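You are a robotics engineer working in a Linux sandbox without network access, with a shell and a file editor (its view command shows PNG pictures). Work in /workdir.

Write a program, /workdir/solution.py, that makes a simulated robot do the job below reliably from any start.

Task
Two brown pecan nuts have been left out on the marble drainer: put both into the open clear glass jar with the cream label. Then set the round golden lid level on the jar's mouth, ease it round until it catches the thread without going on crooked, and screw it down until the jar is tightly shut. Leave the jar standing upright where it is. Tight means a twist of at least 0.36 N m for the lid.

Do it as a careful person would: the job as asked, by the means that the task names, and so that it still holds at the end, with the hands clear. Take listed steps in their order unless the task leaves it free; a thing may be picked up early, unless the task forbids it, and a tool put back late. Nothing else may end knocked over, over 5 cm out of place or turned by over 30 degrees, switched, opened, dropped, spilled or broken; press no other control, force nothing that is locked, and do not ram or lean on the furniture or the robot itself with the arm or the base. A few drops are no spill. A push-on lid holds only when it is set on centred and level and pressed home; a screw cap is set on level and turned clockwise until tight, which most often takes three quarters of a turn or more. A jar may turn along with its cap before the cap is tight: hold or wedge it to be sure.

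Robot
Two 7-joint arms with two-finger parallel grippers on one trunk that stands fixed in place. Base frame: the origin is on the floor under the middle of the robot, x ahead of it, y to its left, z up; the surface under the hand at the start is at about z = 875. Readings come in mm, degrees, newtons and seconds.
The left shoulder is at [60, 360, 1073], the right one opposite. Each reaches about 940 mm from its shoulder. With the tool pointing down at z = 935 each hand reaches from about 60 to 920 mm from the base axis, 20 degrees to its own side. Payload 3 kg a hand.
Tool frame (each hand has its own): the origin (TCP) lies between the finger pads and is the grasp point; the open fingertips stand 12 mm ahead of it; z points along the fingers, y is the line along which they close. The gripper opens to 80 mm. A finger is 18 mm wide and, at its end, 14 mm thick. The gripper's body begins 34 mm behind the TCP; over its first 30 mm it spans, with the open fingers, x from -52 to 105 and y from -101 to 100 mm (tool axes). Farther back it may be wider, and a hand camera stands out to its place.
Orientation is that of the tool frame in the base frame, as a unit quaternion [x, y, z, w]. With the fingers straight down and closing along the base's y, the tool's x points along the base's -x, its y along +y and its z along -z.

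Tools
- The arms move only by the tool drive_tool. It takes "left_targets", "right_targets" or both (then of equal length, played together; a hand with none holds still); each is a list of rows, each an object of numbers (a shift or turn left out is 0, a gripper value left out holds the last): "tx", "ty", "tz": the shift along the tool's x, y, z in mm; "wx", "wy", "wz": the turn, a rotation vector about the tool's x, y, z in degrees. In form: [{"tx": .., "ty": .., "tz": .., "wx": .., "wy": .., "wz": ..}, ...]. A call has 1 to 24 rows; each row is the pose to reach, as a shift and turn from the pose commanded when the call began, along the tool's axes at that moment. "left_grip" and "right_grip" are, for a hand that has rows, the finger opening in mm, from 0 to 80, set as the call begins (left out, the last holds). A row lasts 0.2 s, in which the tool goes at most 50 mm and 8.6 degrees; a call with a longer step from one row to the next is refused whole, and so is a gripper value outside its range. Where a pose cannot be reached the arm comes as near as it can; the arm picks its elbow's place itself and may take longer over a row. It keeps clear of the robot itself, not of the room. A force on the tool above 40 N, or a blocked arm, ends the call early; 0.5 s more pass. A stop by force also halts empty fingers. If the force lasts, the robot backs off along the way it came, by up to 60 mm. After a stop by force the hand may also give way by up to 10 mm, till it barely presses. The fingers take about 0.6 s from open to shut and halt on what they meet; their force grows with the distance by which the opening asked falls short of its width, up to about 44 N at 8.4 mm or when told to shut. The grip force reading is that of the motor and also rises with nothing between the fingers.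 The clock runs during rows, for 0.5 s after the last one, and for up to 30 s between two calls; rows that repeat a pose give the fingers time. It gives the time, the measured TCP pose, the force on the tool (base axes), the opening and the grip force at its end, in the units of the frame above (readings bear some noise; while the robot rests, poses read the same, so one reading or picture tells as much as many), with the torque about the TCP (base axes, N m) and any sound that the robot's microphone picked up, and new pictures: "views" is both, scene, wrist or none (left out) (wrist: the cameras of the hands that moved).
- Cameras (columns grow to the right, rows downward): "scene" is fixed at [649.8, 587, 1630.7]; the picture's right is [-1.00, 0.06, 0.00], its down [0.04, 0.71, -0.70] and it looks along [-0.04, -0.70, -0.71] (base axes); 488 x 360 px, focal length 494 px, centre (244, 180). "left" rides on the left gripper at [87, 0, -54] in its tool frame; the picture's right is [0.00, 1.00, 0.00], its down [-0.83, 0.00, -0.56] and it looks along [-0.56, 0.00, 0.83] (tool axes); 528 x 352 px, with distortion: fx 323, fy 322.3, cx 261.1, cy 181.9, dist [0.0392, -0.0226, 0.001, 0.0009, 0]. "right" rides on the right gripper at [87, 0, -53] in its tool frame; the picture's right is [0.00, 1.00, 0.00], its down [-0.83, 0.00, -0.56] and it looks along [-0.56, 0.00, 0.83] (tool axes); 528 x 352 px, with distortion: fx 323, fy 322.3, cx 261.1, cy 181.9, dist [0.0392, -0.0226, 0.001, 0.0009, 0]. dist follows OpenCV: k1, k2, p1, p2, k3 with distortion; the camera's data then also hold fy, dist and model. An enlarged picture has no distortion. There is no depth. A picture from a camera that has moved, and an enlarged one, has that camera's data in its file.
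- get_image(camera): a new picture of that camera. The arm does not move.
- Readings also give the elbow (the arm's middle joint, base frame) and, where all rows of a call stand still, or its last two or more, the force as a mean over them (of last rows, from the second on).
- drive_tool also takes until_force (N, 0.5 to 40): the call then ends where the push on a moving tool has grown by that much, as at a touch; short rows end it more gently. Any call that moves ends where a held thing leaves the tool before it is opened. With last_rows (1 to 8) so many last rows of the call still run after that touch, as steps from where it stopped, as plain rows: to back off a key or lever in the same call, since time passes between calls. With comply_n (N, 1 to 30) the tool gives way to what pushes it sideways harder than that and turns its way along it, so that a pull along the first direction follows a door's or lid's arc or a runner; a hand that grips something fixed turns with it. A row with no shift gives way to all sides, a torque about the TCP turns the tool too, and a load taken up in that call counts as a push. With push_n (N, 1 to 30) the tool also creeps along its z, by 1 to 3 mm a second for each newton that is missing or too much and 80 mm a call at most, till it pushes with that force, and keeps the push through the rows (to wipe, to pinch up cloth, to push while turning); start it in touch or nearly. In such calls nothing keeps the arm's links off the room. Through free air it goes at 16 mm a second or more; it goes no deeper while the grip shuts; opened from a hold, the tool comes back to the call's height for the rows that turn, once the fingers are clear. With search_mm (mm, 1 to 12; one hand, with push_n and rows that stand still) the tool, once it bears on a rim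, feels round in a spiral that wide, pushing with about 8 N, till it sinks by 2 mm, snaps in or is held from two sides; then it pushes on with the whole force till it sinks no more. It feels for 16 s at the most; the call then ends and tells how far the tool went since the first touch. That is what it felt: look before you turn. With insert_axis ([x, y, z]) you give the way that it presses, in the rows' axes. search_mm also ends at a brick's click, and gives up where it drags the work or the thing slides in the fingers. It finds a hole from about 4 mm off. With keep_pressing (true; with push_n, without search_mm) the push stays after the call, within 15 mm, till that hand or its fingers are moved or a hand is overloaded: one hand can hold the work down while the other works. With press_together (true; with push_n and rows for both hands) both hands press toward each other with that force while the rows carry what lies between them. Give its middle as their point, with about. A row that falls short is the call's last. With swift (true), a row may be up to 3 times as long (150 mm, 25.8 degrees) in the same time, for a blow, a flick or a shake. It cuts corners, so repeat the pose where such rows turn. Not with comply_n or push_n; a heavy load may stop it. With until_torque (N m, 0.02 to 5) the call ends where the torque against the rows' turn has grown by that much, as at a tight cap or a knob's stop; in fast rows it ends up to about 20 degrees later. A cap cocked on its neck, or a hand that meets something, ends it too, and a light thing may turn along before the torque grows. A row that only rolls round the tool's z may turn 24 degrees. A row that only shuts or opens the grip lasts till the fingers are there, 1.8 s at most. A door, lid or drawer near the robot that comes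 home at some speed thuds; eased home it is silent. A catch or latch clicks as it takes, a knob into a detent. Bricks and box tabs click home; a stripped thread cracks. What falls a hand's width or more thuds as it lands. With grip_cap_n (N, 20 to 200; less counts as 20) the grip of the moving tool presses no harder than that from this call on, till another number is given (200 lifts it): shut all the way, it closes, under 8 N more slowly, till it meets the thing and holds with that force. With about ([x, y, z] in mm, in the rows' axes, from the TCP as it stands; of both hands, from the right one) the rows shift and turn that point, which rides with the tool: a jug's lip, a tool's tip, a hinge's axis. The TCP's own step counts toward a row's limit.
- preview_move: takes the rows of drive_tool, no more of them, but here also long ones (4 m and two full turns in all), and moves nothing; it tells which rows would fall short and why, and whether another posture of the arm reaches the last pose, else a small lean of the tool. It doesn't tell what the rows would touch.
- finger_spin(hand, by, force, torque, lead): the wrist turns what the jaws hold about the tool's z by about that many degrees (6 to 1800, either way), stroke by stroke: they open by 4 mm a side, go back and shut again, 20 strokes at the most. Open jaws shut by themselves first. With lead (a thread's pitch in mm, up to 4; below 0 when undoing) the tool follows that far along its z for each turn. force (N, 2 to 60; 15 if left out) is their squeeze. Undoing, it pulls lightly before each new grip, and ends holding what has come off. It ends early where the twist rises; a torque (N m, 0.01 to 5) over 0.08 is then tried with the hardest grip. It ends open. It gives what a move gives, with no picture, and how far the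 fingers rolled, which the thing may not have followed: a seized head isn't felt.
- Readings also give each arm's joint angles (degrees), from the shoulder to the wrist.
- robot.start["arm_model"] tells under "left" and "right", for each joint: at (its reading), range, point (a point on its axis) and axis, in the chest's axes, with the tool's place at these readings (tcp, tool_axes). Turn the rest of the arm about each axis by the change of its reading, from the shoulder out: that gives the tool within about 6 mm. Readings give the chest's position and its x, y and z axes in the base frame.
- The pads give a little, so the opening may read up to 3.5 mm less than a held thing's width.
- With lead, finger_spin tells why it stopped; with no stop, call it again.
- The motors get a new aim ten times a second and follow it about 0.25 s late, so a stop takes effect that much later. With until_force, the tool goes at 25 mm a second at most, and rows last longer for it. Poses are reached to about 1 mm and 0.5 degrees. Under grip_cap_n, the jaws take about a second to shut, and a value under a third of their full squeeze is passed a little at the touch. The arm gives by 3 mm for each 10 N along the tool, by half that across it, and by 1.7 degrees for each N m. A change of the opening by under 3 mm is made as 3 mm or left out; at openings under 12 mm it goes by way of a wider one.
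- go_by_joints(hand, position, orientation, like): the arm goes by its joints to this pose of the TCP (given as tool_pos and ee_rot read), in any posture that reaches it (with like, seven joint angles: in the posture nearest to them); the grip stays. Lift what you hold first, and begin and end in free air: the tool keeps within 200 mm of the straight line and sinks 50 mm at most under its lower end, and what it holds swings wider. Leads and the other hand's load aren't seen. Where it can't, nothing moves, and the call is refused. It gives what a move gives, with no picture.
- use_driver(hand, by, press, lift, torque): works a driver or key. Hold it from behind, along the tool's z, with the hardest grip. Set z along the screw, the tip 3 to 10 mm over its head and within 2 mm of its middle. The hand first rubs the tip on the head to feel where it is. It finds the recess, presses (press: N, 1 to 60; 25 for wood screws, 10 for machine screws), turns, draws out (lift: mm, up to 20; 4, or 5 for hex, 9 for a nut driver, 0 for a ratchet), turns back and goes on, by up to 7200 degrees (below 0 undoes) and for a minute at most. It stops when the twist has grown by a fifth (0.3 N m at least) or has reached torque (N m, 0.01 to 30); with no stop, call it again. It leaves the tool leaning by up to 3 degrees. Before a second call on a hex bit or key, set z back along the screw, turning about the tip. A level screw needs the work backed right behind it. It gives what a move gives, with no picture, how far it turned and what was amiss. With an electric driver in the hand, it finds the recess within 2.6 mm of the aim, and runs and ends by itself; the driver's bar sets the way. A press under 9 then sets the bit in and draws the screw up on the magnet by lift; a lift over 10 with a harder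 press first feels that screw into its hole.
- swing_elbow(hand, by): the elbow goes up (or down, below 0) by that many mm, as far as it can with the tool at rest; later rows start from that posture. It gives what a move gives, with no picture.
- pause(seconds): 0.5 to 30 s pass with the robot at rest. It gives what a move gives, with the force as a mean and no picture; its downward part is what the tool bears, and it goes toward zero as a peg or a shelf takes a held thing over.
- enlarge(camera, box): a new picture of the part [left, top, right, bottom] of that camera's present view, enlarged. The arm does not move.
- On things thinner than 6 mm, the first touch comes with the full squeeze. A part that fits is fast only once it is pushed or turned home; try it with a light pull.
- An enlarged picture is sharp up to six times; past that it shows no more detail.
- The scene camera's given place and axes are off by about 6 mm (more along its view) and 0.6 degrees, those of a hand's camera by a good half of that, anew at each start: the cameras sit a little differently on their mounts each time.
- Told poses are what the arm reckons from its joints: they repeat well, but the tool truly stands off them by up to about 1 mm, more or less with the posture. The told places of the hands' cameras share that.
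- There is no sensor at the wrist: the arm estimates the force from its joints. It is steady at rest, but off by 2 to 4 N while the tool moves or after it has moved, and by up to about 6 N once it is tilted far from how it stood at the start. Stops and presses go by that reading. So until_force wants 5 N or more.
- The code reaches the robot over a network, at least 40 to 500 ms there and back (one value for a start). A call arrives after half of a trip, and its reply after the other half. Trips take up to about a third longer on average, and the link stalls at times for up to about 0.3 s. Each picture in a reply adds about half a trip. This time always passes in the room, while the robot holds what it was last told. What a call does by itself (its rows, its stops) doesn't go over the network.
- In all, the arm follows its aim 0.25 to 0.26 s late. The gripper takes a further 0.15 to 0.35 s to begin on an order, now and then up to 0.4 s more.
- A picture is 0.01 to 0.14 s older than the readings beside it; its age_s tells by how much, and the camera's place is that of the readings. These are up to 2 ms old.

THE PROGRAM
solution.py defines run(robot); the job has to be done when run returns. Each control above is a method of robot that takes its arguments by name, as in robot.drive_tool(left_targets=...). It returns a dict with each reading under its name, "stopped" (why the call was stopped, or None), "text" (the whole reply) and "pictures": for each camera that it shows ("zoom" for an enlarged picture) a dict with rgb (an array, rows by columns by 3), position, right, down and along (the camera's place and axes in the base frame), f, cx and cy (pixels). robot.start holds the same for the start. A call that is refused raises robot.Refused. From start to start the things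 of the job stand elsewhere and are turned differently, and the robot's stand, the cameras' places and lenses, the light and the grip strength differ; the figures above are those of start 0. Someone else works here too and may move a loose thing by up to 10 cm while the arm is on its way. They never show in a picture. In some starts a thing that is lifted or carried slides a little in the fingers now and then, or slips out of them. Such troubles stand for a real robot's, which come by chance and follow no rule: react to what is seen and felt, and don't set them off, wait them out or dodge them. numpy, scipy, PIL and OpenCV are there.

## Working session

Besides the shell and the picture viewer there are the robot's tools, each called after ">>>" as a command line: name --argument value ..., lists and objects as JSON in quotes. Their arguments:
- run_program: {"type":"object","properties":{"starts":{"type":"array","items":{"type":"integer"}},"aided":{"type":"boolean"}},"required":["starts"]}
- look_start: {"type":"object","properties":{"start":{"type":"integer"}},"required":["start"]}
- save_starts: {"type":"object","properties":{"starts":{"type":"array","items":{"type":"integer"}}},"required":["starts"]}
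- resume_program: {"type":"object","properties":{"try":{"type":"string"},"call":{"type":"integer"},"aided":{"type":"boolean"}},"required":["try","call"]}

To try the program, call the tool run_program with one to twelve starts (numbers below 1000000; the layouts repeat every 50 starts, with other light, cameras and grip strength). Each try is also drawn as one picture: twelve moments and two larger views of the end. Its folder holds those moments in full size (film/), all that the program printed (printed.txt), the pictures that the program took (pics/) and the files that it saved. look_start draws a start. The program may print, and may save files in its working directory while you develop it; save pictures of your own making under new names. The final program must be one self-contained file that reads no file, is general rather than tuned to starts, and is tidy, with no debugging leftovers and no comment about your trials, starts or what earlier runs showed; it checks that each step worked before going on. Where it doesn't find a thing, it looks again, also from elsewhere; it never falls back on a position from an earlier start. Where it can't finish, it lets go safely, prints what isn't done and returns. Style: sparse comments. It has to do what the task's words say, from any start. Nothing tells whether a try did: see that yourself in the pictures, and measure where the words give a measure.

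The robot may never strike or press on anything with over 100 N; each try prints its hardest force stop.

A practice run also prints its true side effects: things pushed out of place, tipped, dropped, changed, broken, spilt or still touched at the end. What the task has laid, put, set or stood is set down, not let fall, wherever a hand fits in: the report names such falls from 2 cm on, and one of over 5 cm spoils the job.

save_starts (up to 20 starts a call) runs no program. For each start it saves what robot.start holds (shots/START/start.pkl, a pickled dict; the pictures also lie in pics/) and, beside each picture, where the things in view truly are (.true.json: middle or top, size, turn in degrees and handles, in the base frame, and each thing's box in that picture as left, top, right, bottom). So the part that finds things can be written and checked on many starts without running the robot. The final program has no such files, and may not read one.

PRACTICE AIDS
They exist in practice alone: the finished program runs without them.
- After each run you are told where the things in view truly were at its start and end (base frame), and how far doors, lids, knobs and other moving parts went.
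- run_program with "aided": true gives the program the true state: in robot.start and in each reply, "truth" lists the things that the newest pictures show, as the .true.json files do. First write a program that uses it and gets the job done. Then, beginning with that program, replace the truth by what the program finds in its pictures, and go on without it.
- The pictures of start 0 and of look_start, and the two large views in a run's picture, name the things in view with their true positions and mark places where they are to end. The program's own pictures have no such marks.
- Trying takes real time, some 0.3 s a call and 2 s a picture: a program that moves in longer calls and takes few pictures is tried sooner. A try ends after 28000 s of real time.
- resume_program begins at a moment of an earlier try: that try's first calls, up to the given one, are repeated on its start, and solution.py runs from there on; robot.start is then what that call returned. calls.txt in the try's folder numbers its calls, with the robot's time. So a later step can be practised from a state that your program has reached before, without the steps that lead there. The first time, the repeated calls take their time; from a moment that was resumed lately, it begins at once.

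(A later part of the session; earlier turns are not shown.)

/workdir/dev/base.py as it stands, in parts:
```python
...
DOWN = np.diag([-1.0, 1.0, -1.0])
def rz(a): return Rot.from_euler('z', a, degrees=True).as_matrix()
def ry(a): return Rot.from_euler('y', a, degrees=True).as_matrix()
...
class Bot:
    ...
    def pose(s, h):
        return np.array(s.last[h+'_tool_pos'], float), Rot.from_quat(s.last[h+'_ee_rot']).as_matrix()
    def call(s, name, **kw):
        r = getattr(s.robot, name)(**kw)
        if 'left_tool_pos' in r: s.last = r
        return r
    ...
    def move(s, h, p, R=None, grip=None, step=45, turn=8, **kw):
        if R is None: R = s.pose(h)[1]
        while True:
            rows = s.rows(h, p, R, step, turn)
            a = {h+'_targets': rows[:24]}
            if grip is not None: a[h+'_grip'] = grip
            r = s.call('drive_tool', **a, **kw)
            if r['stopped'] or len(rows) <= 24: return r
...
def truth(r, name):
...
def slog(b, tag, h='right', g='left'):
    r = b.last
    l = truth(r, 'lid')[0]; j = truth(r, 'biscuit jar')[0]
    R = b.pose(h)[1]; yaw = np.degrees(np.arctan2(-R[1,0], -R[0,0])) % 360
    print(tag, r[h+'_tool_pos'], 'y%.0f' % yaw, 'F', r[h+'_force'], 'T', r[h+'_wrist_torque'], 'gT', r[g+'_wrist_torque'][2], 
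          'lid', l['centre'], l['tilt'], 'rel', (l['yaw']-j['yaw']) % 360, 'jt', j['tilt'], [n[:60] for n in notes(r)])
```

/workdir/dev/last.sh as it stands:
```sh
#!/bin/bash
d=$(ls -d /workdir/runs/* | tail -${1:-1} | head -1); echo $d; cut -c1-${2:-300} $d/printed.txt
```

```bash
cd /workdir; dev/last.sh 1 260 | head -8
```

```text
/workdir/runs/011_start5
ccw [549.1, -76.5, 988.7] y178 F [11.8, 1.1, 5.2] T [0.14, 0.06, -0.89] gT 1.16 lid [538.0, -77.0, 983.0] 3 rel 266.0 jt 3 []
ccw [547.8, -70.7, 989.0] y219 F [10.2, 14.5, 6.4] T [0.07, 0.07, -0.52] gT 0.33 lid [533.0, -83.0, 984.0] 6 rel 266.0 jt 6 []
ccw [540.6, -81.4, 983.9] y180 F [5.9, 12.0, 4.3] T [0.1, -0.12, -0.48] gT 0.48 lid [537.0, -81.0, 984.0] 4 rel 264.0 jt 4 []
ccw [538.2, -81.4, 982.7] y219 F [-0.1, 9.8, 3.3] T [0.0, 0.27, -0.85] gT 0.8 lid [539.0, -81.0, 983.0] 3 rel 264.0 jt 3 []
ccw [538.4, -71.4, 986.2] y209 F [2.9, 3.4, 6.1] T [0.04, 0.69, -0.47] gT 0.66 lid [555.0, -63.0, 989.0] 13 rel 296.0 jt 17 ['stops so far: 1, the hardest at 52 N']
ccw [540.9, -66.1, 989.0] y243 F [19.3, 32.4, 5.9] T [-2.77, 0.68, -4.55] gT 3.83 lid [545.0, -59.0, 996.0] 10 rel 310.0 jt 14 ['stops so far: 1, the hardest at 52 N']
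ccw [544.0, -74.3, 1013.3] y181 F [0.2, 0.0, 2.4] T [0.21, 0.06, -0.04] gT 0.08 lid [555.0, -69.0, 985.0] 21 rel 301.0 jt 21 ['stops so far: 2, the hardest at 52 N']
```

```bash
cd /workdir; cat > dev/e9.py <<'E'
def run(robot):
    b = Bot(robot); h = 'right'; g = 'left'
    J = np.array([545, -76.])
    R0 = rz(220)@DOWN
    for off, tilt in (((0,6),0), ((0,4),0), ((-3,0),0), ((0,2.0),0), ((0,0),7), ((0,0),5), ((0,0),3)):
        R = ry(tilt) @ R0
        p = J + off + np.array([np.radians(tilt)*12, 0])
        b.move(h, [*p, 1004], R); b.move(h, [*p, 1004], R)
        print('---', off, tilt)
        b.move(h, [*p, 980], R, until_force=6, step=2); slog(b, 'touch')
        b.call('drive_tool', right_targets=[{}]*4, push_n=7); slog(b, 'push')
        q = b.pose(h)[0]
        b.move(h, [q[0], q[1], 1004], R, until_force=8, step=3); slog(b, 'lift')
        if b.last['stopped']: break
E
cat dev/base.py dev/e9.py > solution.py
```

```text
(no output)
```

>>> resume_program --try "009_start5" --call 22 --aided true

```text
start 5: the program ran to its end; ended at 77 s after 35 calls; force stops 0; side effects: biscuit jar is still touched; biscuit jar/cap is still touched; picture: runs/012_start5/film.png
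truly, at the start (base frame, mm): pecan nut middle [585.0, -258.0, 887.0], turned 177.0 degrees; biscuit jar middle [545.0, -76.0, 929.0], turned 46.0 degrees; pecan nut middle [685.0, 156.0, 887.0], turned -135.0 degrees; spare wall tap middle [789.0, 6.0, 1162.0], turned to 0.0 degrees (shut 0.0, open 120.0); sink tap middle [744.0, -562.0, 1176.0], turned to 0.0 degrees (shut 0.0, open 120.0); lid middle [650.0, -70.0, 882.0], turned -90.0 degrees; dish sponge middle [798.0, 135.0, 913.0]
truly, at the end (base frame, mm): pecan nut middle [585.0, -258.0, 887.0], turned 177.0 degrees; biscuit jar middle [545.0, -76.0, 929.0], turned 46.0 degrees; pecan nut middle [685.0, 156.0, 887.0], turned -135.0 degrees; lid middle [545.0, -76.0, 995.0], turned -48.0 degrees; blue sink cloth middle [805.0, -117.0, 877.0], its own corners [[766.0, 18.0, 876.0], [746.0, -240.0, 876.0], [750.0, -241.0, 878.0], [776.0, 15.0, 881.0]], 51% lying open; spare wall tap middle [789.0, 6.0, 1162.0], turned to 0.0 degrees (shut 0.0, open 120.0); dish soap bottle middle [854.0, 21.0, 967.0], turned -80.0 degrees; dish sponge middle [798.0, 135.0, 913.0]; sponge caddy middle [805.0, 125.0, 896.0], turned -86.0 degrees
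truly, parts that move: spare wall tap turns from 0 (shut) to 120 (open) degrees: 0 at the start, 0 to 0 on the way, 0 at the end; sink tap turns from 0 (shut) to 120 (open) degrees: 0 at the start, 0 to 0 on the way, 0 at the end
, -0.14, 0.22] gT 0.22 lid [545.0, -72.0, 990.0] 1 rel 264.0 jt 0 []
lift [544.7, -72.1, 1001.2] y220 F [-0.2, 0.3, 0.2] T [0.08, 0.02, 0.0] gT 0.19 lid [545.0, -73.0, 994.0] 1 rel 264.0 jt 0 []
--- (-3, 0) 0
touch [541.6, -76.3, 997.5] y220 F [0.1, -0.7, 1.8] T [-0.11, 0.04, 0.19] gT 0.2 lid [542.0, -77.0, 991.0] 0 rel 264.0 jt 0 ['stopped in row 6 (right hand): the force on the tool changed']
push [542.3, -76.1, 997.1] y220 F [-0.9, -1.4, 7.6] T [-0.17, -0.1, 0.14] gT 0.2 lid [542.0, -76.0, 990.0] 0 rel 264.0 jt 0 []
lift [541.8, -76.2, 1001.9] y220 F [1.1, -1.5, -0.2] T [0.09, 0.18, -0.03] gT 0.2 lid [542.0, -76.0, 995.0] 0 rel 264.0 jt 0 []
--- (0, 2.0) 0
touch [545.8, -74.6, 988.0] y220 F [-1.0, -1.4, 1.9] T [0.06, 0.1, 0.18] gT 0.17 lid [545.0, -75.0, 982.0] 0 rel 265.0 jt 0 ['stopped in row 11 (right hand): the force on the tool change']
push [545.8, -74.6, 987.9] y220 F [-2.0, -1.9, 5.8] T [0.05, 0.13, 0.19] gT 0.18 lid [545.0, -75.0, 982.0] 0 rel 265.0 jt 0 []
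lift [545.4, -74.1, 1001.7] y220 F [0.0, -0.1, -0.8] T [0.11, 0.14, -0.07] gT -0.06 lid [545.0, -75.0, 996.0] 0 rel 265.0 jt 0 []
--- (0, 0) 7
touch [546.7, -76.1, 999.9] y220 F [0.1, -0.1, 0.3] T [-0.08, 0.2, 0.05] gT -0.07 lid [546.0, -77.0, 994.0] 5 rel 264.0 jt 0 ['stopped in row 6 (right hand): the force on the tool changed']
push [546.0, -76.0, 993.2] y220 F [0.6, -0.5, 1.2] T [-0.01, 0.35, 0.08] gT -0.11 lid [545.0, -77.0, 988.0] 6 rel 264.0 jt 0 []
lift [545.8, -75.8, 1004.1] y220 F [0.6, -0.2, -0.2] T [0.02, 0.21, -0.15] gT -0.1 lid [545.0, -76.0, 999.0] 6 rel 264.0 jt 0 []
--- (0, 0) 5
touch [546.1, -75.4, 988.6] y220 F [-0.4, -0.2, 1.6] T [-0.05, -0.04, 0.05] gT -0.05 lid [545.0, -76.0, 983.0] 3 rel 265.0 jt 0 ['stopped in row 11 (right hand): the force on the tool change']
push [546.1, -75.6, 988.5] y220 F [-0.7, 1.1, 6.9] T [-0.15, -0.01, 0.05] gT -0.01 lid [545.0, -76.0, 983.0] 3 rel 265.0 jt 0 []
lift [545.8, -76.2, 1000.9] y220 F [-0.4, -0.7, -0.6] T [0.03, 0.04, -0.15] gT 0.01 lid [545.0, -77.0, 995.0] 3 rel 266.0 jt 0 []
--- (0, 0) 3
touch [545.8, -75.5, 988.3] y220 F [0.3, -0.1, 1.4] T [-0.01, -0.05, 0.21] gT 0.16 lid [545.0, -76.0, 982.0] 1 rel 266.0 jt 1 ['stopped in row 11 (right hand): the force on the tool change']
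push [545.8, -75.5, 988.3] y220 F [-1.3, 0.5, 7.3] T [-0.05, -0.03, 0.2] gT 0.16 lid [545.0, -76.0, 982.0] 1 rel 266.0 jt 1 []
lift [545.4, -75.7, 1000.8] y220 F [-1.5, -0.1, -0.2] T [0.03, -0.11, 0.04] gT 0.15 lid [545.0, -76.0, 995.0] 1 rel 266.0 jt 1 []
```

```bash
cd /workdir; dev/last.sh 1 200 | head -14
```

```text
/workdir/runs/012_start5
--- (0, 6) 0
touch [545.5, -69.9, 997.5] y220 F [0.7, 0.1, 2.3] T [0.06, 0.11, 0.22] gT 0.22 lid [546.0, -70.0, 990.0] 0 rel 264.0 jt 0 ['stopped in row 7 (right hand): the force on the tool changed']
push [545.9, -70.2, 997.4] y220 F [0.0, 0.1, 5.8] T [0.02, 0.09, 0.17] gT 0.17 lid [546.0, -70.0, 990.0] 0 rel 264.0 jt 0 []
lift [545.5, -70.4, 1001.0] y220 F [0.2, 0.4, 0.6] T [0.07, 0.09, 0.13] gT 0.17 lid [546.0, -71.0, 994.0] 1 rel 264.0 jt 0 []
--- (0, 4) 0
touch [545.4, -71.6, 997.4] y220 F [-0.1, 0.3, 2.4] T [-0.06, -0.08, 0.23] gT 0.21 lid [546.0, -72.0, 990.0] 1 rel 264.0 jt 0 ['stopped in row 7 (right hand): the force on the tool changed']
push [545.2, -71.7, 997.3] y220 F [-0.6, 0.4, 6.2] T [-0.14, -0.14, 0.22] gT 0.22 lid [545.0, -72.0, 990.0] 1 rel 264.0 jt 0 []
lift [544.7, -72.1, 1001.2] y220 F [-0.2, 0.3, 0.2] T [0.08, 0.02, 0.0] gT 0.19 lid [545.0, -73.0, 994.0] 1 rel 264.0 jt 0 []
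--- (-3, 0) 0
touch [541.6, -76.3, 997.5] y220 F [0.1, -0.7, 1.8] T [-0.11, 0.04, 0.19] gT 0.2 lid [542.0, -77.0, 991.0] 0 rel 264.0 jt 0 ['stopped in row 6 (right hand): the force on the tool changed']
push [542.3, -76.1, 997.1] y220 F [-0.9, -1.4, 7.6] T [-0.17, -0.1, 0.14] gT 0.2 lid [542.0, -76.0, 990.0] 0 rel 264.0 jt 0 []
lift [541.8, -76.2, 1001.9] y220 F [1.1, -1.5, -0.2] T [0.09, 0.18, -0.03] gT 0.2 lid [542.0, -76.0, 995.0] 0 rel 264.0 jt 0 []
--- (0, 2.0) 0
```

```bash
cd /workdir; cat > dev/collect.py <<'E'
def run(robot):
    b = Bot(robot); out = []
    rng = np.random.default_rng(int(abs(robot.start['left_tool_pos'][0])*10))
    T = {}
    def snap(tag, h):
        b.call('pause', seconds=0.5)
        r = robot.get_image(camera=h)
        for n in ('lid', 'biscuit jar', 'blue sink cloth'):
            if truth(r, n): T[n] = truth(r, n)[0]
        out.append(dict(tag=tag, hand=h, pic=r['pictures'][h], pose=b.pose(h), truth=r['truth']))
    def go(h, p, yaw, y0):
        n = int(abs(yaw-y0)//100)+1; p0 = b.pose(h)[0]
        for k in range(1, n+1): b.move(h, p0+(np.array(p)-p0)*k/n, rz(y0+(yaw-y0)*k/n)@DOWN)
        return yaw
    b.move('left', [430, 150, 1230], DOWN); b.move('right', [430, -150, 1230], DOWN)
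    snap('survey', 'left'); snap('survey', 'right')
    J = np.array(T['biscuit jar']['centre'])
    h, g, s = ('left', 'right', -1) if J[1] > 0 else ('right', 'left', 1)
    b.move(g, [330, 400*s, 1200], DOWN)
    y = go(h, [J[0], J[1], 1130], 0, 0); snap('ring', h)
    for yaw in (0, 90, 180):
        y = go(h, [J[0], J[1], 1040], yaw*s, y); snap('ring', h)
    L = np.array(T['lid']['centre']) if 'lid' in T else np.array([650, -20, 0])
    y = go(h, [L[0]-30, L[1], 1030], 180*s, y); snap('lid', h)
    y = go(h, [L[0]-60, L[1], 1030], 0, y)
    for n in truth(robot.start, 'pecan nut'):
        N = n['centre']
        y = go(h, [min(N[0], L[0]), N[1], 1020], 0, y); snap('nut', h)
    pickle.dump(out, open('data.pkl', 'wb'))
E
cat dev/base.py dev/collect.py > solution.py
```

```text
(no output)
```

>>> run_program --starts '[0,1,2,3,4,6,8,10,11,15,17,19]' --aided true

```text
start 0: the program ran to its end; ended at 44 s after 30 calls; force stops 0; side effects: none; picture: runs/013_start0/film.png
truly, at the start (base frame, mm): pecan nut middle [615.0, -36.0, 887.0], turned 151.0 degrees; biscuit jar middle [565.0, 59.0, 929.0], turned 92.0 degrees; pecan nut middle [752.0, 144.0, 887.0], turned -4.0 degrees; front right pan grate middle [515.0, 539.0, 886.0], turned -90.0 degrees; front right burner cap middle [515.0, 539.0, 887.0], turned -90.0 degrees; spare wall tap middle [839.0, 56.0, 1162.0], turned to 0.0 degrees (shut 0.0, open 120.0)
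truly, at the end (base frame, mm): pecan nut middle [615.0, -36.0, 887.0], turned 151.0 degrees; biscuit jar middle [565.0, 59.0, 929.0], turned 92.0 degrees; pecan nut middle [752.0, 144.0, 887.0], turned -4.0 degrees; dish sponge middle [848.0, 185.0, 913.0]; sponge caddy middle [855.0, 175.0, 896.0], turned -86.0 degrees; lid middle [700.0, -20.0, 882.0], turned -90.0 degrees; spare wall tap middle [839.0, 56.0, 1162.0], turned to 0.0 degrees (shut 0.0, open 120.0); dish soap bottle middle [904.0, 71.0, 967.0], turned -80.0 degrees; blue sink cloth middle [855.0, -67.0, 877.0], its own corners [[816.0, 68.0, 876.0], [796.0, -190.0, 876.0], [800.0, -191.0, 878.0], [826.0, 65.0, 881.0]], 51% lying open; oven lamp switch middle [845.0, 399.0, 799.0], turned to -0.0 degrees (shut 0.0, open 30.0)
truly, parts that move: spare wall tap turns from 0 (shut) to 120 (open) degrees: 0 at the start, 0 to 0 on the way, 0 at the end; oven lamp switch turns from 0 (shut) to 30 (open) degrees: -0 at the start, -0 to -0 on the way, -0 at the end

start 1: the program ran to its end; ended at 35 s after 30 calls; force stops 0; side effects: none; picture: runs/013_start1/film.png
truly, at the start (base frame, mm): pecan nut middle [685.0, -153.0, 887.0], turned 162.0 degrees; biscuit jar middle [480.0, -100.0, 930.0], turned 84.0 degrees; pecan nut middle [701.0, 97.0, 887.0], turned -50.0 degrees; lid middle [650.0, -20.0, 882.0], turned -90.0 degrees; dish sponge middle [798.0, 185.0, 913.0]; dish soap bottle middle [854.0, 71.0, 967.0], turned -80.0 degrees; sponge caddy middle [805.0, 175.0, 896.0], turned -86.0 degrees; blue sink cloth middle [805.0, -66.0, 877.0], its own corners [[766.0, 69.0, 876.0], [746.0, -190.0, 876.0], [750.0, -191.0, 878.0], [776.0, 65.0, 881.0]], 51%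 lying open
truly, at the end (base frame, mm): pecan nut middle [685.0, -153.0, 887.0], turned 162.0 degrees; biscuit jar middle [480.0, -100.0, 930.0], turned 84.0 degrees; pecan nut middle [701.0, 97.0, 887.0], turned -50.0 degrees; lid middle [650.0, -20.0, 882.0], turned -90.0 degrees; dish sponge middle [798.0, 185.0, 913.0]; spare wall tap middle [789.0, 56.0, 1162.0], turned to 0.0 degrees (shut 0.0, open 120.0); sponge caddy middle [805.0, 175.0, 896.0], turned -86.0 degrees; dish soap bottle middle [854.0, 71.0, 967.0], turned -80.0 degrees; blue sink cloth middle [805.0, -66.0, 877.0], its own corners [[766.0, 69.0, 876.0], [746.0, -190.0, 876.0], [750.0, -191.0, 878.0], [776.0, 65.0, 881.0]], 51% lying open; front right pan grate middle [465.0, 539.0, 886.0], turned -90.0 degrees; oven lamp switch middle [795.0, 399.0, 799.0], turned to -0.0 degrees (shut 0.0, open 30.0)
truly, parts that move: front right burner knob turns from 0 (shut) to 160 (open) degrees: 0 at the start, 0 to 0 on the way, 0 at the end; back right burner knob turns from 0 (shut) to 160 (open) degrees: 0 at the start, 0 to 0 on the way, 0 at the end; oven knob turns from 0 (shut) to 170 (open) degrees: 0 at the start, 0 to 0 on the way, 0 at the end; oven lamp switch turns from 0 (shut) to 30 (open) degrees: -0 at the start, -0 to -0 on the way, -0 at the end; spare wall tap turns from 0 (shut) to 120 (open) degrees: 0 at the start, 0 to 0 on the way, 0 at the end

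start 2: the program ran to its end; ended at 41 s after 30 calls; force stops 0; side effects: none; picture: runs/013_start2/film.png
truly, at the start (base frame, mm): pecan nut middle [691.0, -112.0, 887.0], turned 153.0 degrees; biscuit jar middle [479.0, 115.0, 930.0], turned -138.0 degrees; pecan nut middle [629.0, 162.0, 887.0], turned -61.0 degrees; front right pan grate middle [465.0, 539.0, 886.0], turned -90.0 degrees; front right burner cap middle [465.0, 539.0, 887.0], turned -90.0 degrees; back right pan grate middle [685.0, 539.0, 886.0], turned -90.0 degrees; back right burner cap middle [685.0, 539.0, 887.0], turned -90.0 degrees; dish sponge middle [798.0, 185.0, 913.0]
truly, at the end (base frame, mm): pecan nut middle [691.0, -112.0, 887.0], turned 153.0 degrees; biscuit jar middle [479.0, 115.0, 930.0], turned -138.0 degrees; pecan nut middle [629.0, 162.0, 887.0], turned -61.0 degrees; dish sponge middle [798.0, 185.0, 913.0]; sponge caddy middle [805.0, 175.0, 896.0], turned -86.0 degrees; lid middle [650.0, -20.0, 882.0], turned -90.0 degrees; spare wall tap middle [789.0, 56.0, 1162.0], turned to 0.0 degrees (shut 0.0, open 120.0); dish soap bottle middle [854.0, 71.0, 967.0], turned -80.0 degrees; blue sink cloth middle [805.0, -66.0, 877.0], its own corners [[766.0, 69.0, 876.0], [746.0, -190.0, 876.0], [750.0, -191.0, 878.0], [776.0, 65.0, 881.0]], 51% lying open; oven lamp switch middle [795.0, 399.0, 799.0], turned to -0.0 degrees (shut 0.0, open 30.0); sink tap middle [744.0, -512.0, 1176.0], turned to 0.0 degrees (shut 0.0, open 120.0)
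truly, parts that move: sink tap turns from 0 (shut) to 120 (open) degrees: 0 at the start, 0 to 0 on the way, 0 at the end; oven lamp switch turns from 0 (shut) to 30 (open) degrees: -0 at the start, -0 to -0 on the way, -0 at the end; spare wall tap turns from 0 (shut) to 120 (open) degrees: 0 at the start, 0 to 0 on the way, 0 at the end

start 3: the program ran to its end; ended at 38 s after 30 calls; force stops 0; side effects: none; picture: runs/013_start3/film.png
truly, at the start (base frame, mm): pecan nut middle [644.0, -267.0, 887.0], turned 139.0 degrees; biscuit jar middle [499.0, -34.0, 929.0], turned 113.0 degrees; pecan nut middle [522.0, 152.0, 887.0], turned -105.0 degrees; sink tap middle [744.0, -562.0, 1176.0], turned to 0.0 degrees (shut 0.0, open 120.0); lid middle [650.0, -70.0, 882.0], turned -90.0 degrees
truly, at the end (base frame, mm): pecan nut middle [644.0, -267.0, 887.0], turned 139.0 degrees; biscuit jar middle [499.0, -34.0, 929.0], turned 113.0 degrees; pecan nut middle [522.0, 152.0, 887.0], turned -105.0 degrees; lid middle [650.0, -70.0, 882.0], turned -90.0 degrees; dish sponge middle [798.0, 135.0, 913.0]; sponge caddy middle [805.0, 125.0, 896.0], turned -86.0 degrees; spare wall tap middle [789.0, 6.0, 1162.0], turned to 0.0 degrees (shut 0.0, open 120.0); front right pan grate middle [465.0, 489.0, 886.0], turned -90.0 degrees; front right burner cap middle [465.0, 489.0, 887.0], turned -90.0 degrees; dish soap bottle middle [854.0, 21.0, 967.0], turned -80.0 degrees; back right pan grate middle [685.0, 489.0, 886.0], turned -90.0 degrees; back right burner cap middle [685.0, 489.0, 887.0], turned -90.0 degrees; oven lamp switch middle [795.0, 349.0, 799.0], turned to -0.0 degrees (shut 0.0, open 30.0); blue sink cloth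 middle [805.0, -116.0, 877.0], its own corners [[766.0, 19.0, 876.0], [746.0, -240.0, 876.0], [750.0, -241.0, 878.0], [776.0, 15.0, 881.0]], 51% lying open
truly, parts that move: sink tap turns from 0 (shut) to 120 (open) degrees: 0 at the start, 0 to 0 on the way, 0 at the end; oven lamp switch turns from 0 (shut) to 30 (open) degrees: -0 at the start, -0 to -0 on the way, -0 at the end; spare wall tap turns from 0 (shut) to 120 (open) degrees: 0 at the start, 0 to 0 on the way, 0 at the end

start 4: the program ran to its end; ended at 47 s after 30 calls; force stops 0; side effects: none; picture: runs/013_start4/film.png
truly, at the start (base frame, mm): pecan nut middle [621.0, -247.0, 887.0], turned 57.0 degrees; biscuit jar middle [530.0, 44.0, 930.0], turned -119.0 degrees; pecan nut middle [773.0, 71.0, 887.0], turned 56.0 degrees; spare wall tap middle [839.0, 56.0, 1162.0], turned to 0.0 degrees (shut 0.0, open 120.0); lid middle [700.0, -20.0, 882.0], turned -90.0 degrees; blue sink cloth middle [855.0, -67.0, 877.0], its own corners [[816.0, 68.0, 876.0], [796.0, -190.0, 876.0], [800.0, -191.0, 878.0], [826.0, 65.0, 881.0]], 51% lying open; front right pan grate middle [515.0, 539.0, 886.0], turned -90.0 degrees
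truly, at the end (base frame, mm): pecan nut middle [621.0, -247.0, 887.0], turned 57.0 degrees; biscuit jar middle [530.0, 44.0, 930.0], turned -119.0 degrees; pecan nut middle [773.0, 71.0, 887.0], turned 56.0 degrees; lid middle [700.0, -20.0, 882.0], turned -90.0 degrees; spare wall tap middle [839.0, 56.0, 1162.0], turned to 0.0 degrees (shut 0.0, open 120.0); dish sponge middle [848.0, 185.0, 913.0]; dish soap bottle middle [904.0, 71.0, 967.0], turned -80.0 degrees; sponge caddy middle [855.0, 175.0, 896.0], turned -86.0 degrees; blue sink cloth middle [855.0, -67.0, 877.0], its own corners [[816.0, 68.0, 876.0], [796.0, -190.0, 876.0], [800.0, -191.0, 878.0], [826.0, 65.0, 881.0]], 51% lying open
truly, parts that move: spare wall tap turns from 0 (shut) to 120 (open) degrees: 0 at the start, 0 to 0 on the way, 0 at the end; oven lamp switch turns from 0 (shut) to 30 (open) degrees: -0 at the start, -0 to -0 on the way, -0 at the end

start 6: the program ran to its end; ended at 39 s after 30 calls; force stops 0; side effects: none; picture: runs/013_start6/film.png
truly, at the start (base frame, mm): pecan nut middle [703.0, -124.0, 887.0], turned -6.0 degrees; biscuit jar middle [503.0, -86.0, 929.0], turned 135.0 degrees; pecan nut middle [722.0, 63.0, 887.0], turned 13.0 degrees; spare wall tap middle [789.0, 56.0, 1162.0], turned to 0.0 degrees (shut 0.0, open 120.0); sink tap middle [744.0, -512.0, 1176.0], turned to 0.0 degrees (shut 0.0, open 120.0)
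truly, at the end (base frame, mm): pecan nut middle [703.0, -124.0, 887.0], turned -6.0 degrees; biscuit jar middle [503.0, -86.0, 929.0], turned 135.0 degrees; pecan nut middle [722.0, 63.0, 887.0], turned 13.0 degrees; lid middle [650.0, -20.0, 882.0], turned -90.0 degrees; spare wall tap middle [789.0, 56.0, 1162.0], turned to 0.0 degrees (shut 0.0, open 120.0); dish soap bottle middle [854.0, 71.0, 967.0], turned -80.0 degrees; dish sponge middle [798.0, 185.0, 913.0]; sponge caddy middle [805.0, 175.0, 896.0], turned -86.0 degrees; blue sink cloth middle [805.0, -67.0, 877.0], its own corners [[766.0, 68.0, 876.0], [746.0, -190.0, 876.0], [750.0, -191.0, 878.0], [776.0, 65.0, 881.0]], 51% lying open; front right pan grate middle [465.0, 539.0, 886.0], turned -90.0 degrees; oven lamp switch middle [795.0, 399.0, 799.0], turned to -0.0 degrees (shut 0.0, open 30.0)
truly, parts that move: spare wall tap turns from 0 (shut) to 120 (open) degrees: 0 at the start, 0 to 0 on the way, 0 at the end; sink tap turns from 0 (shut) to 120 (open) degrees: 0 at the start, 0 to 0 on the way, 0 at the end; oven lamp switch turns from 0 (shut) to 30 (open) degrees: -0 at the start, -0 to -0 on the way, -0 at the end

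start 8: the program ran to its end; ended at 36 s after 30 calls; force stops 0; side effects: none; picture: runs/013_start8/film.png
truly, at the start (base frame, mm): pecan nut middle [656.0, -256.0, 887.0], turned 1.0 degrees; biscuit jar middle [518.0, -107.0, 929.0], turned 162.0 degrees; pecan nut middle [720.0, 139.0, 887.0], turned -90.0 degrees; spare wall tap middle [789.0, 56.0, 1162.0], turned to 0.0 degrees (shut 0.0, open 120.0); dish sponge middle [798.0, 185.0, 913.0]; lid middle [650.0, -20.0, 882.0], turned -90.0 degrees; sponge caddy middle [805.0, 175.0, 896.0], turned -86.0 degrees; dish soap bottle middle [854.0, 71.0, 967.0], turned -80.0 degrees
truly, at the end (base frame, mm): pecan nut middle [656.0, -256.0, 887.0], turned 1.0 degrees; biscuit jar middle [518.0, -107.0, 929.0], turned 162.0 degrees; pecan nut middle [720.0, 139.0, 887.0], turned -90.0 degrees; dish sponge middle [798.0, 185.0, 913.0]; sponge caddy middle [805.0, 175.0, 896.0], turned -86.0 degrees; lid middle [650.0, -20.0, 882.0], turned -90.0 degrees; spare wall tap middle [789.0, 56.0, 1162.0], turned to 0.0 degrees (shut 0.0, open 120.0); dish soap bottle middle [854.0, 71.0, 967.0], turned -80.0 degrees; blue sink cloth middle [805.0, -66.0, 877.0], its own corners [[766.0, 69.0, 876.0], [746.0, -190.0, 876.0], [750.0, -191.0, 878.0], [776.0, 65.0, 881.0]], 51% lying open; front right burner knob middle [320.0, 497.0, 878.0], turned to 0.0 degrees (shut 0.0, open 160.0); front right pan grate middle [465.0, 539.0, 886.0], turned -90.0 degrees; front right burner cap middle [465.0, 539.0, 887.0], turned -90.0 degrees; oven lamp switch middle [795.0, 399.0, 799.0], turned to -0.0 degrees (shut 0.0, open 30.0); back right pan grate middle [685.0, 539.0, 886.0], turned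 -90.0 degrees; back right burner cap middle [685.0, 539.0, 887.0], turned -90.0 degrees
truly, parts that move: spare wall tap turns from 0 (shut) to 120 (open) degrees: 0 at the start, 0 to 0 on the way, 0 at the end; front right burner knob turns from 0 (shut) to 160 (open) degrees: 0 at the start, 0 to 0 on the way, 0 at the end; oven lamp switch turns from 0 (shut) to 30 (open) degrees: -0 at the start, -0 to -0 on the way, -0 at the end

start 10: the program ran to its end; ended at 37 s after 30 calls; force stops 0; side effects: none; picture: runs/013_start10/film.png
truly, at the start (base frame, mm): pecan nut middle [635.0, -11.0, 887.0], turned 75.0 degrees; biscuit jar middle [531.0, 30.0, 929.0], turned -90.0 degrees; pecan nut middle [556.0, 109.0, 887.0], turned 110.0 degrees; sink tap middle [794.0, -462.0, 1176.0], turned to 0.0 degrees (shut 0.0, open 120.0); spare wall tap middle [839.0, 106.0, 1162.0], turned to 0.0 degrees (shut 0.0, open 120.0); lid middle [700.0, 30.0, 882.0], turned -90.0 degrees
truly, at the end (base frame, mm): pecan nut middle [635.0, -11.0, 887.0], turned 75.0 degrees; biscuit jar middle [531.0, 30.0, 929.0], turned -90.0 degrees; pecan nut middle [556.0, 109.0, 887.0], turned 110.0 degrees; lid middle [700.0, 30.0, 882.0], turned -90.0 degrees; spare wall tap middle [839.0, 106.0, 1162.0], turned to 0.0 degrees (shut 0.0, open 120.0); dish sponge middle [848.0, 235.0, 913.0]; sponge caddy middle [855.0, 225.0, 896.0], turned -86.0 degrees; blue sink cloth middle [855.0, -17.0, 877.0], its own corners [[816.0, 118.0, 876.0], [796.0, -140.0, 876.0], [800.0, -141.0, 878.0], [826.0, 115.0, 881.0]], 51% lying open; dish soap bottle middle [904.0, 121.0, 967.0], turned -80.0 degrees
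truly, parts that move: sink tap turns from 0 (shut) to 120 (open) degrees: 0 at the start, 0 to 0 on the way, 0 at the end; spare wall tap turns from 0 (shut) to 120 (open) degrees: 0 at the start, 0 to 0 on the way, 0 at the end

start 11: the program ran to its end; ended at 46 s after 30 calls; force stops 0; side effects: none; picture: runs/013_start11/film.png
truly, at the start (base frame, mm): pecan nut middle [729.0, -139.0, 887.0], turned -105.0 degrees; biscuit jar middle [511.0, 55.0, 929.0], turned 31.0 degrees; pecan nut middle [671.0, 255.0, 887.0], turned -82.0 degrees; spare wall tap middle [789.0, 56.0, 1162.0], turned to 0.0 degrees (shut 0.0, open 120.0); lid middle [650.0, -20.0, 882.0], turned -90.0 degrees; blue sink cloth middle [805.0, -67.0, 877.0], its own corners [[766.0, 68.0, 876.0], [746.0, -190.0, 876.0], [750.0, -191.0, 878.0], [776.0, 65.0, 881.0]], 51% lying open; front right pan grate middle [465.0, 539.0, 886.0], turned -90.0 degrees; dish sponge middle [798.0, 185.0, 913.0]; front right burner cap middle [465.0, 539.0, 887.0], turned -90.0 degrees
truly, at the end (base frame, mm): pecan nut middle [729.0, -139.0, 887.0], turned -105.0 degrees; biscuit jar middle [511.0, 55.0, 929.0], turned 31.0 degrees; pecan nut middle [671.0, 255.0, 887.0], turned -82.0 degrees; dish sponge middle [798.0, 185.0, 913.0]; sponge caddy middle [805.0, 175.0, 896.0], turned -86.0 degrees; spare wall tap middle [789.0, 56.0, 1162.0], turned to 0.0 degrees (shut 0.0, open 120.0); dish soap bottle middle [854.0, 71.0, 967.0], turned -80.0 degrees; oven lamp switch middle [795.0, 399.0, 799.0], turned to -0.0 degrees (shut 0.0, open 30.0); lid middle [650.0, -20.0, 882.0], turned -90.0 degrees; back right pan grate middle [685.0, 539.0, 886.0], turned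 -90.0 degrees; blue sink cloth middle [805.0, -67.0, 877.0], its own corners [[766.0, 68.0, 876.0], [746.0, -190.0, 876.0], [750.0, -191.0, 878.0], [776.0, 65.0, 881.0]], 51% lying open; glass stove lid middle [627.0, 657.0, 918.0], turned to -0.0 degrees (shut 0.0, open 93.0)
truly, parts that move: spare wall tap turns from 0 (shut) to 120 (open) degrees: 0 at the start, 0 to 0 on the way, 0 at the end; oven lamp switch turns from 0 (shut) to 30 (open) degrees: -0 at the start, -0 to -0 on the way, -0 at the end; glass stove lid turns from 0 (shut) to 93 (open) degrees: -0 at the start, -0 to -0 on the way, -0 at the end

start 15: the program ran to its end; ended at 36 s after 30 calls; force stops 0; side effects: none; picture: runs/013_start15/film.png
truly, at the start (base frame, mm): pecan nut middle [636.0, -242.0, 887.0], turned -77.0 degrees; biscuit jar middle [486.0, -198.0, 929.0], turned -83.0 degrees; pecan nut middle [658.0, 67.0, 887.0], turned -36.0 degrees; spare wall tap middle [789.0, 6.0, 1162.0], turned to 0.0 degrees (shut 0.0, open 120.0); sink tap middle [744.0, -562.0, 1176.0], turned to 0.0 degrees (shut 0.0, open 120.0); lid middle [650.0, -70.0, 882.0], turned -90.0 degrees
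truly, at the end (base frame, mm): pecan nut middle [636.0, -242.0, 887.0], turned -77.0 degrees; biscuit jar middle [486.0, -198.0, 929.0], turned -83.0 degrees; pecan nut middle [658.0, 67.0, 887.0], turned -36.0 degrees; lid middle [650.0, -70.0, 882.0], turned -90.0 degrees; dish sponge middle [798.0, 135.0, 913.0]; spare wall tap middle [789.0, 6.0, 1162.0], turned to 0.0 degrees (shut 0.0, open 120.0); sponge caddy middle [805.0, 125.0, 896.0], turned -86.0 degrees; dish soap bottle middle [854.0, 21.0, 967.0], turned -80.0 degrees; blue sink cloth middle [805.0, -116.0, 877.0], its own corners [[766.0, 19.0, 876.0], [746.0, -240.0, 876.0], [750.0, -241.0, 878.0], [776.0, 15.0, 881.0]], 51% lying open; front right pan grate middle [465.0, 489.0, 886.0], turned -90.0 degrees; front right burner cap middle [465.0, 489.0, 887.0], turned -90.0 degrees; oven lamp switch middle [795.0, 349.0, 799.0], turned to -0.0 degrees (shut 0.0, open 30.0); back right pan grate middle [685.0, 489.0, 886.0], turned -90.0 degrees; back right burner cap middle [685.0, 489.0, 887.0], turned -90.0 degrees
truly, parts that move: spare wall tap turns from 0 (shut) to 120 (open) degrees: 0 at the start, 0 to 0 on the way, 0 at the end; sink tap turns from 0 (shut) to 120 (open) degrees: 0 at the start, 0 to 0 on the way, 0 at the end; oven lamp switch turns from 0 (shut) to 30 (open) degrees: -0 at the start, -0 to -0 on the way, -0 at the end

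start 17: the program ran to its end; ended at 45 s after 30 calls; force stops 0; side effects: none; picture: runs/013_start17/film.png
truly, at the start (base frame, mm): pecan nut middle [626.0, -65.0, 887.0], turned 71.0 degrees; biscuit jar middle [531.0, 126.0, 929.0], turned -52.0 degrees; pecan nut middle [695.0, 163.0, 887.0], turned 123.0 degrees; spare wall tap middle [839.0, 56.0, 1162.0], turned to 0.0 degrees (shut 0.0, open 120.0); front right pan grate middle [515.0, 539.0, 886.0], turned -90.0 degrees; front right burner cap middle [515.0, 539.0, 887.0], turned -90.0 degrees; front right burner knob middle [370.0, 497.0, 878.0], turned to 0.0 degrees (shut 0.0, open 160.0)
truly, at the end (base frame, mm): pecan nut middle [626.0, -65.0, 887.0], turned 71.0 degrees; pecan nut middle [695.0, 163.0, 887.0], turned 123.0 degrees; dish sponge middle [848.0, 185.0, 913.0]; sponge caddy middle [855.0, 175.0, 896.0], turned -86.0 degrees; lid middle [700.0, -20.0, 882.0], turned -90.0 degrees; spare wall tap middle [839.0, 56.0, 1162.0], turned to 0.0 degrees (shut 0.0, open 120.0); dish soap bottle middle [904.0, 71.0, 967.0], turned -80.0 degrees; blue sink cloth middle [855.0, -67.0, 877.0], its own corners [[816.0, 68.0, 876.0], [796.0, -190.0, 876.0], [800.0, -191.0, 878.0], [826.0, 65.0, 881.0]], 51% lying open; oven lamp switch middle [845.0, 399.0, 799.0], turned to -0.0 degrees (shut 0.0, open 30.0); front right pan grate middle [515.0, 539.0, 886.0], turned -90.0 degrees
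truly, parts that move: spare wall tap turns from 0 (shut) to 120 (open) degrees: 0 at the start, 0 to 0 on the way, 0 at the end; front right burner knob turns from 0 (shut) to 160 (open) degrees: 0 at the start, 0 to 0 on the way, 0 at the end; oven lamp switch turns from 0 (shut) to 30 (open) degrees: -0 at the start, -0 to -0 on the way, -0 at the end

start 19: the program ran to its end; ended at 38 s after 30 calls; force stops 0; side effects: none; picture: runs/013_start19/film.png
truly, at the start (base frame, mm): pecan nut middle [513.0, -136.0, 887.0], turned 126.0 degrees; biscuit jar middle [478.0, -42.0, 930.0], turned 59.0 degrees; pecan nut middle [498.0, 103.0, 887.0], turned -16.0 degrees; sink tap middle [744.0, -512.0, 1176.0], turned to 0.0 degrees (shut 0.0, open 120.0); spare wall tap middle [789.0, 56.0, 1162.0], turned to 0.0 degrees (shut 0.0, open 120.0); dish sponge middle [798.0, 185.0, 913.0]; lid middle [650.0, -20.0, 882.0], turned -90.0 degrees; dish soap bottle middle [854.0, 71.0, 967.0], turned -80.0 degrees; sponge caddy middle [805.0, 175.0, 896.0], turned -86.0 degrees
truly, at the end (base frame, mm): pecan nut middle [513.0, -136.0, 887.0], turned 126.0 degrees; biscuit jar middle [478.0, -42.0, 930.0], turned 59.0 degrees; pecan nut middle [498.0, 103.0, 887.0], turned -16.0 degrees; lid middle [650.0, -20.0, 882.0], turned -90.0 degrees; spare wall tap middle [789.0, 56.0, 1162.0], turned to 0.0 degrees (shut 0.0, open 120.0); dish sponge middle [798.0, 185.0, 913.0]; front right burner knob middle [320.0, 497.0, 878.0], turned to 0.0 degrees (shut 0.0, open 160.0); sponge caddy middle [805.0, 175.0, 896.0], turned -86.0 degrees; front right pan grate middle [465.0, 539.0, 886.0], turned -90.0 degrees; dish soap bottle middle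 [854.0, 71.0, 967.0], turned -80.0 degrees; front right burner cap middle [465.0, 539.0, 887.0], turned -90.0 degrees; back right burner knob middle [320.0, 582.0, 878.0], turned to 0.0 degrees (shut 0.0, open 160.0); blue sink cloth middle [805.0, -66.0, 877.0], its own corners [[766.0, 69.0, 876.0], [746.0, -190.0, 876.0], [750.0, -191.0, 878.0], [776.0, 65.0, 881.0]], 51% lying open
truly, parts that move: sink tap turns from 0 (shut) to 120 (open) degrees: 0 at the start, 0 to 0 on the way, 0 at the end; spare wall tap turns from 0 (shut) to 120 (open) degrees: 0 at the start, 0 to 0 on the way, 0 at the end; front right burner knob turns from 0 (shut) to 160 (open) degrees: 0 at the start, 0 to 0 on the way, 0 at the end; back right burner knob turns from 0 (shut) to 160 (open) degrees: 0 at the start, 0 to 0 on the way, 0 at the end; oven knob turns from 0 (shut) to 170 (open) degrees: 0 at the start, 0 to 0 on the way, 0 at the end
```

```bash
cd /workdir; cat > dev/data.py <<'E'
import pickle, glob, re, numpy as np, cv2
np.set_printoptions(suppress=True, linewidth=200, precision=2)
def load(pat='runs/013_*'):
    D = {}
    for f in glob.glob('/workdir/'+pat+'/data.pkl'):
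        D[int(re.search(r'start(\d+)', f).group(1))] = pickle.load(open(f, 'rb'))
    return dict(sorted(D.items()))
def things(views, name):
    out = {}
    for v in views:
        for t in v['truth']:
            if t['name'] == name: out[tuple(t['centre'])] = t
    return list(out.values())
def sheet(ims, cols, path='/tmp/a.png', sc=1.0):
    ims = [cv2.resize(np.dstack([i]*3) if i.ndim == 2 else i, None, fx=sc, fy=sc, interpolation=cv2.INTER_AREA if sc < 1 else cv2.INTER_CUBIC) for i in ims]
    h = max(i.shape[0] for i in ims); w = max(i.shape[1] for i in ims)
    M = np.zeros((h*((len(ims)+cols-1)//cols), w*cols, 3), np.uint8)
    for k, i in enumerate(ims): M[k//cols*h:k//cols*h+i.shape[0], k%cols*w:k%cols*w+i.shape[1]] = i
    cv2.imwrite(path, M[..., ::-1])
E
python3 - <<'E'
import sys; sys.path.insert(0,'/workdir/dev')
from data import *
D=load()
ims=[]
for s in (0,4,6,15,19):
    ims+=[D[s][k]['pic']['rgb'] for k in (0,3,5,7)]
sheet(ims,4,sc=0.85)
E
```

```text
(no output)
```

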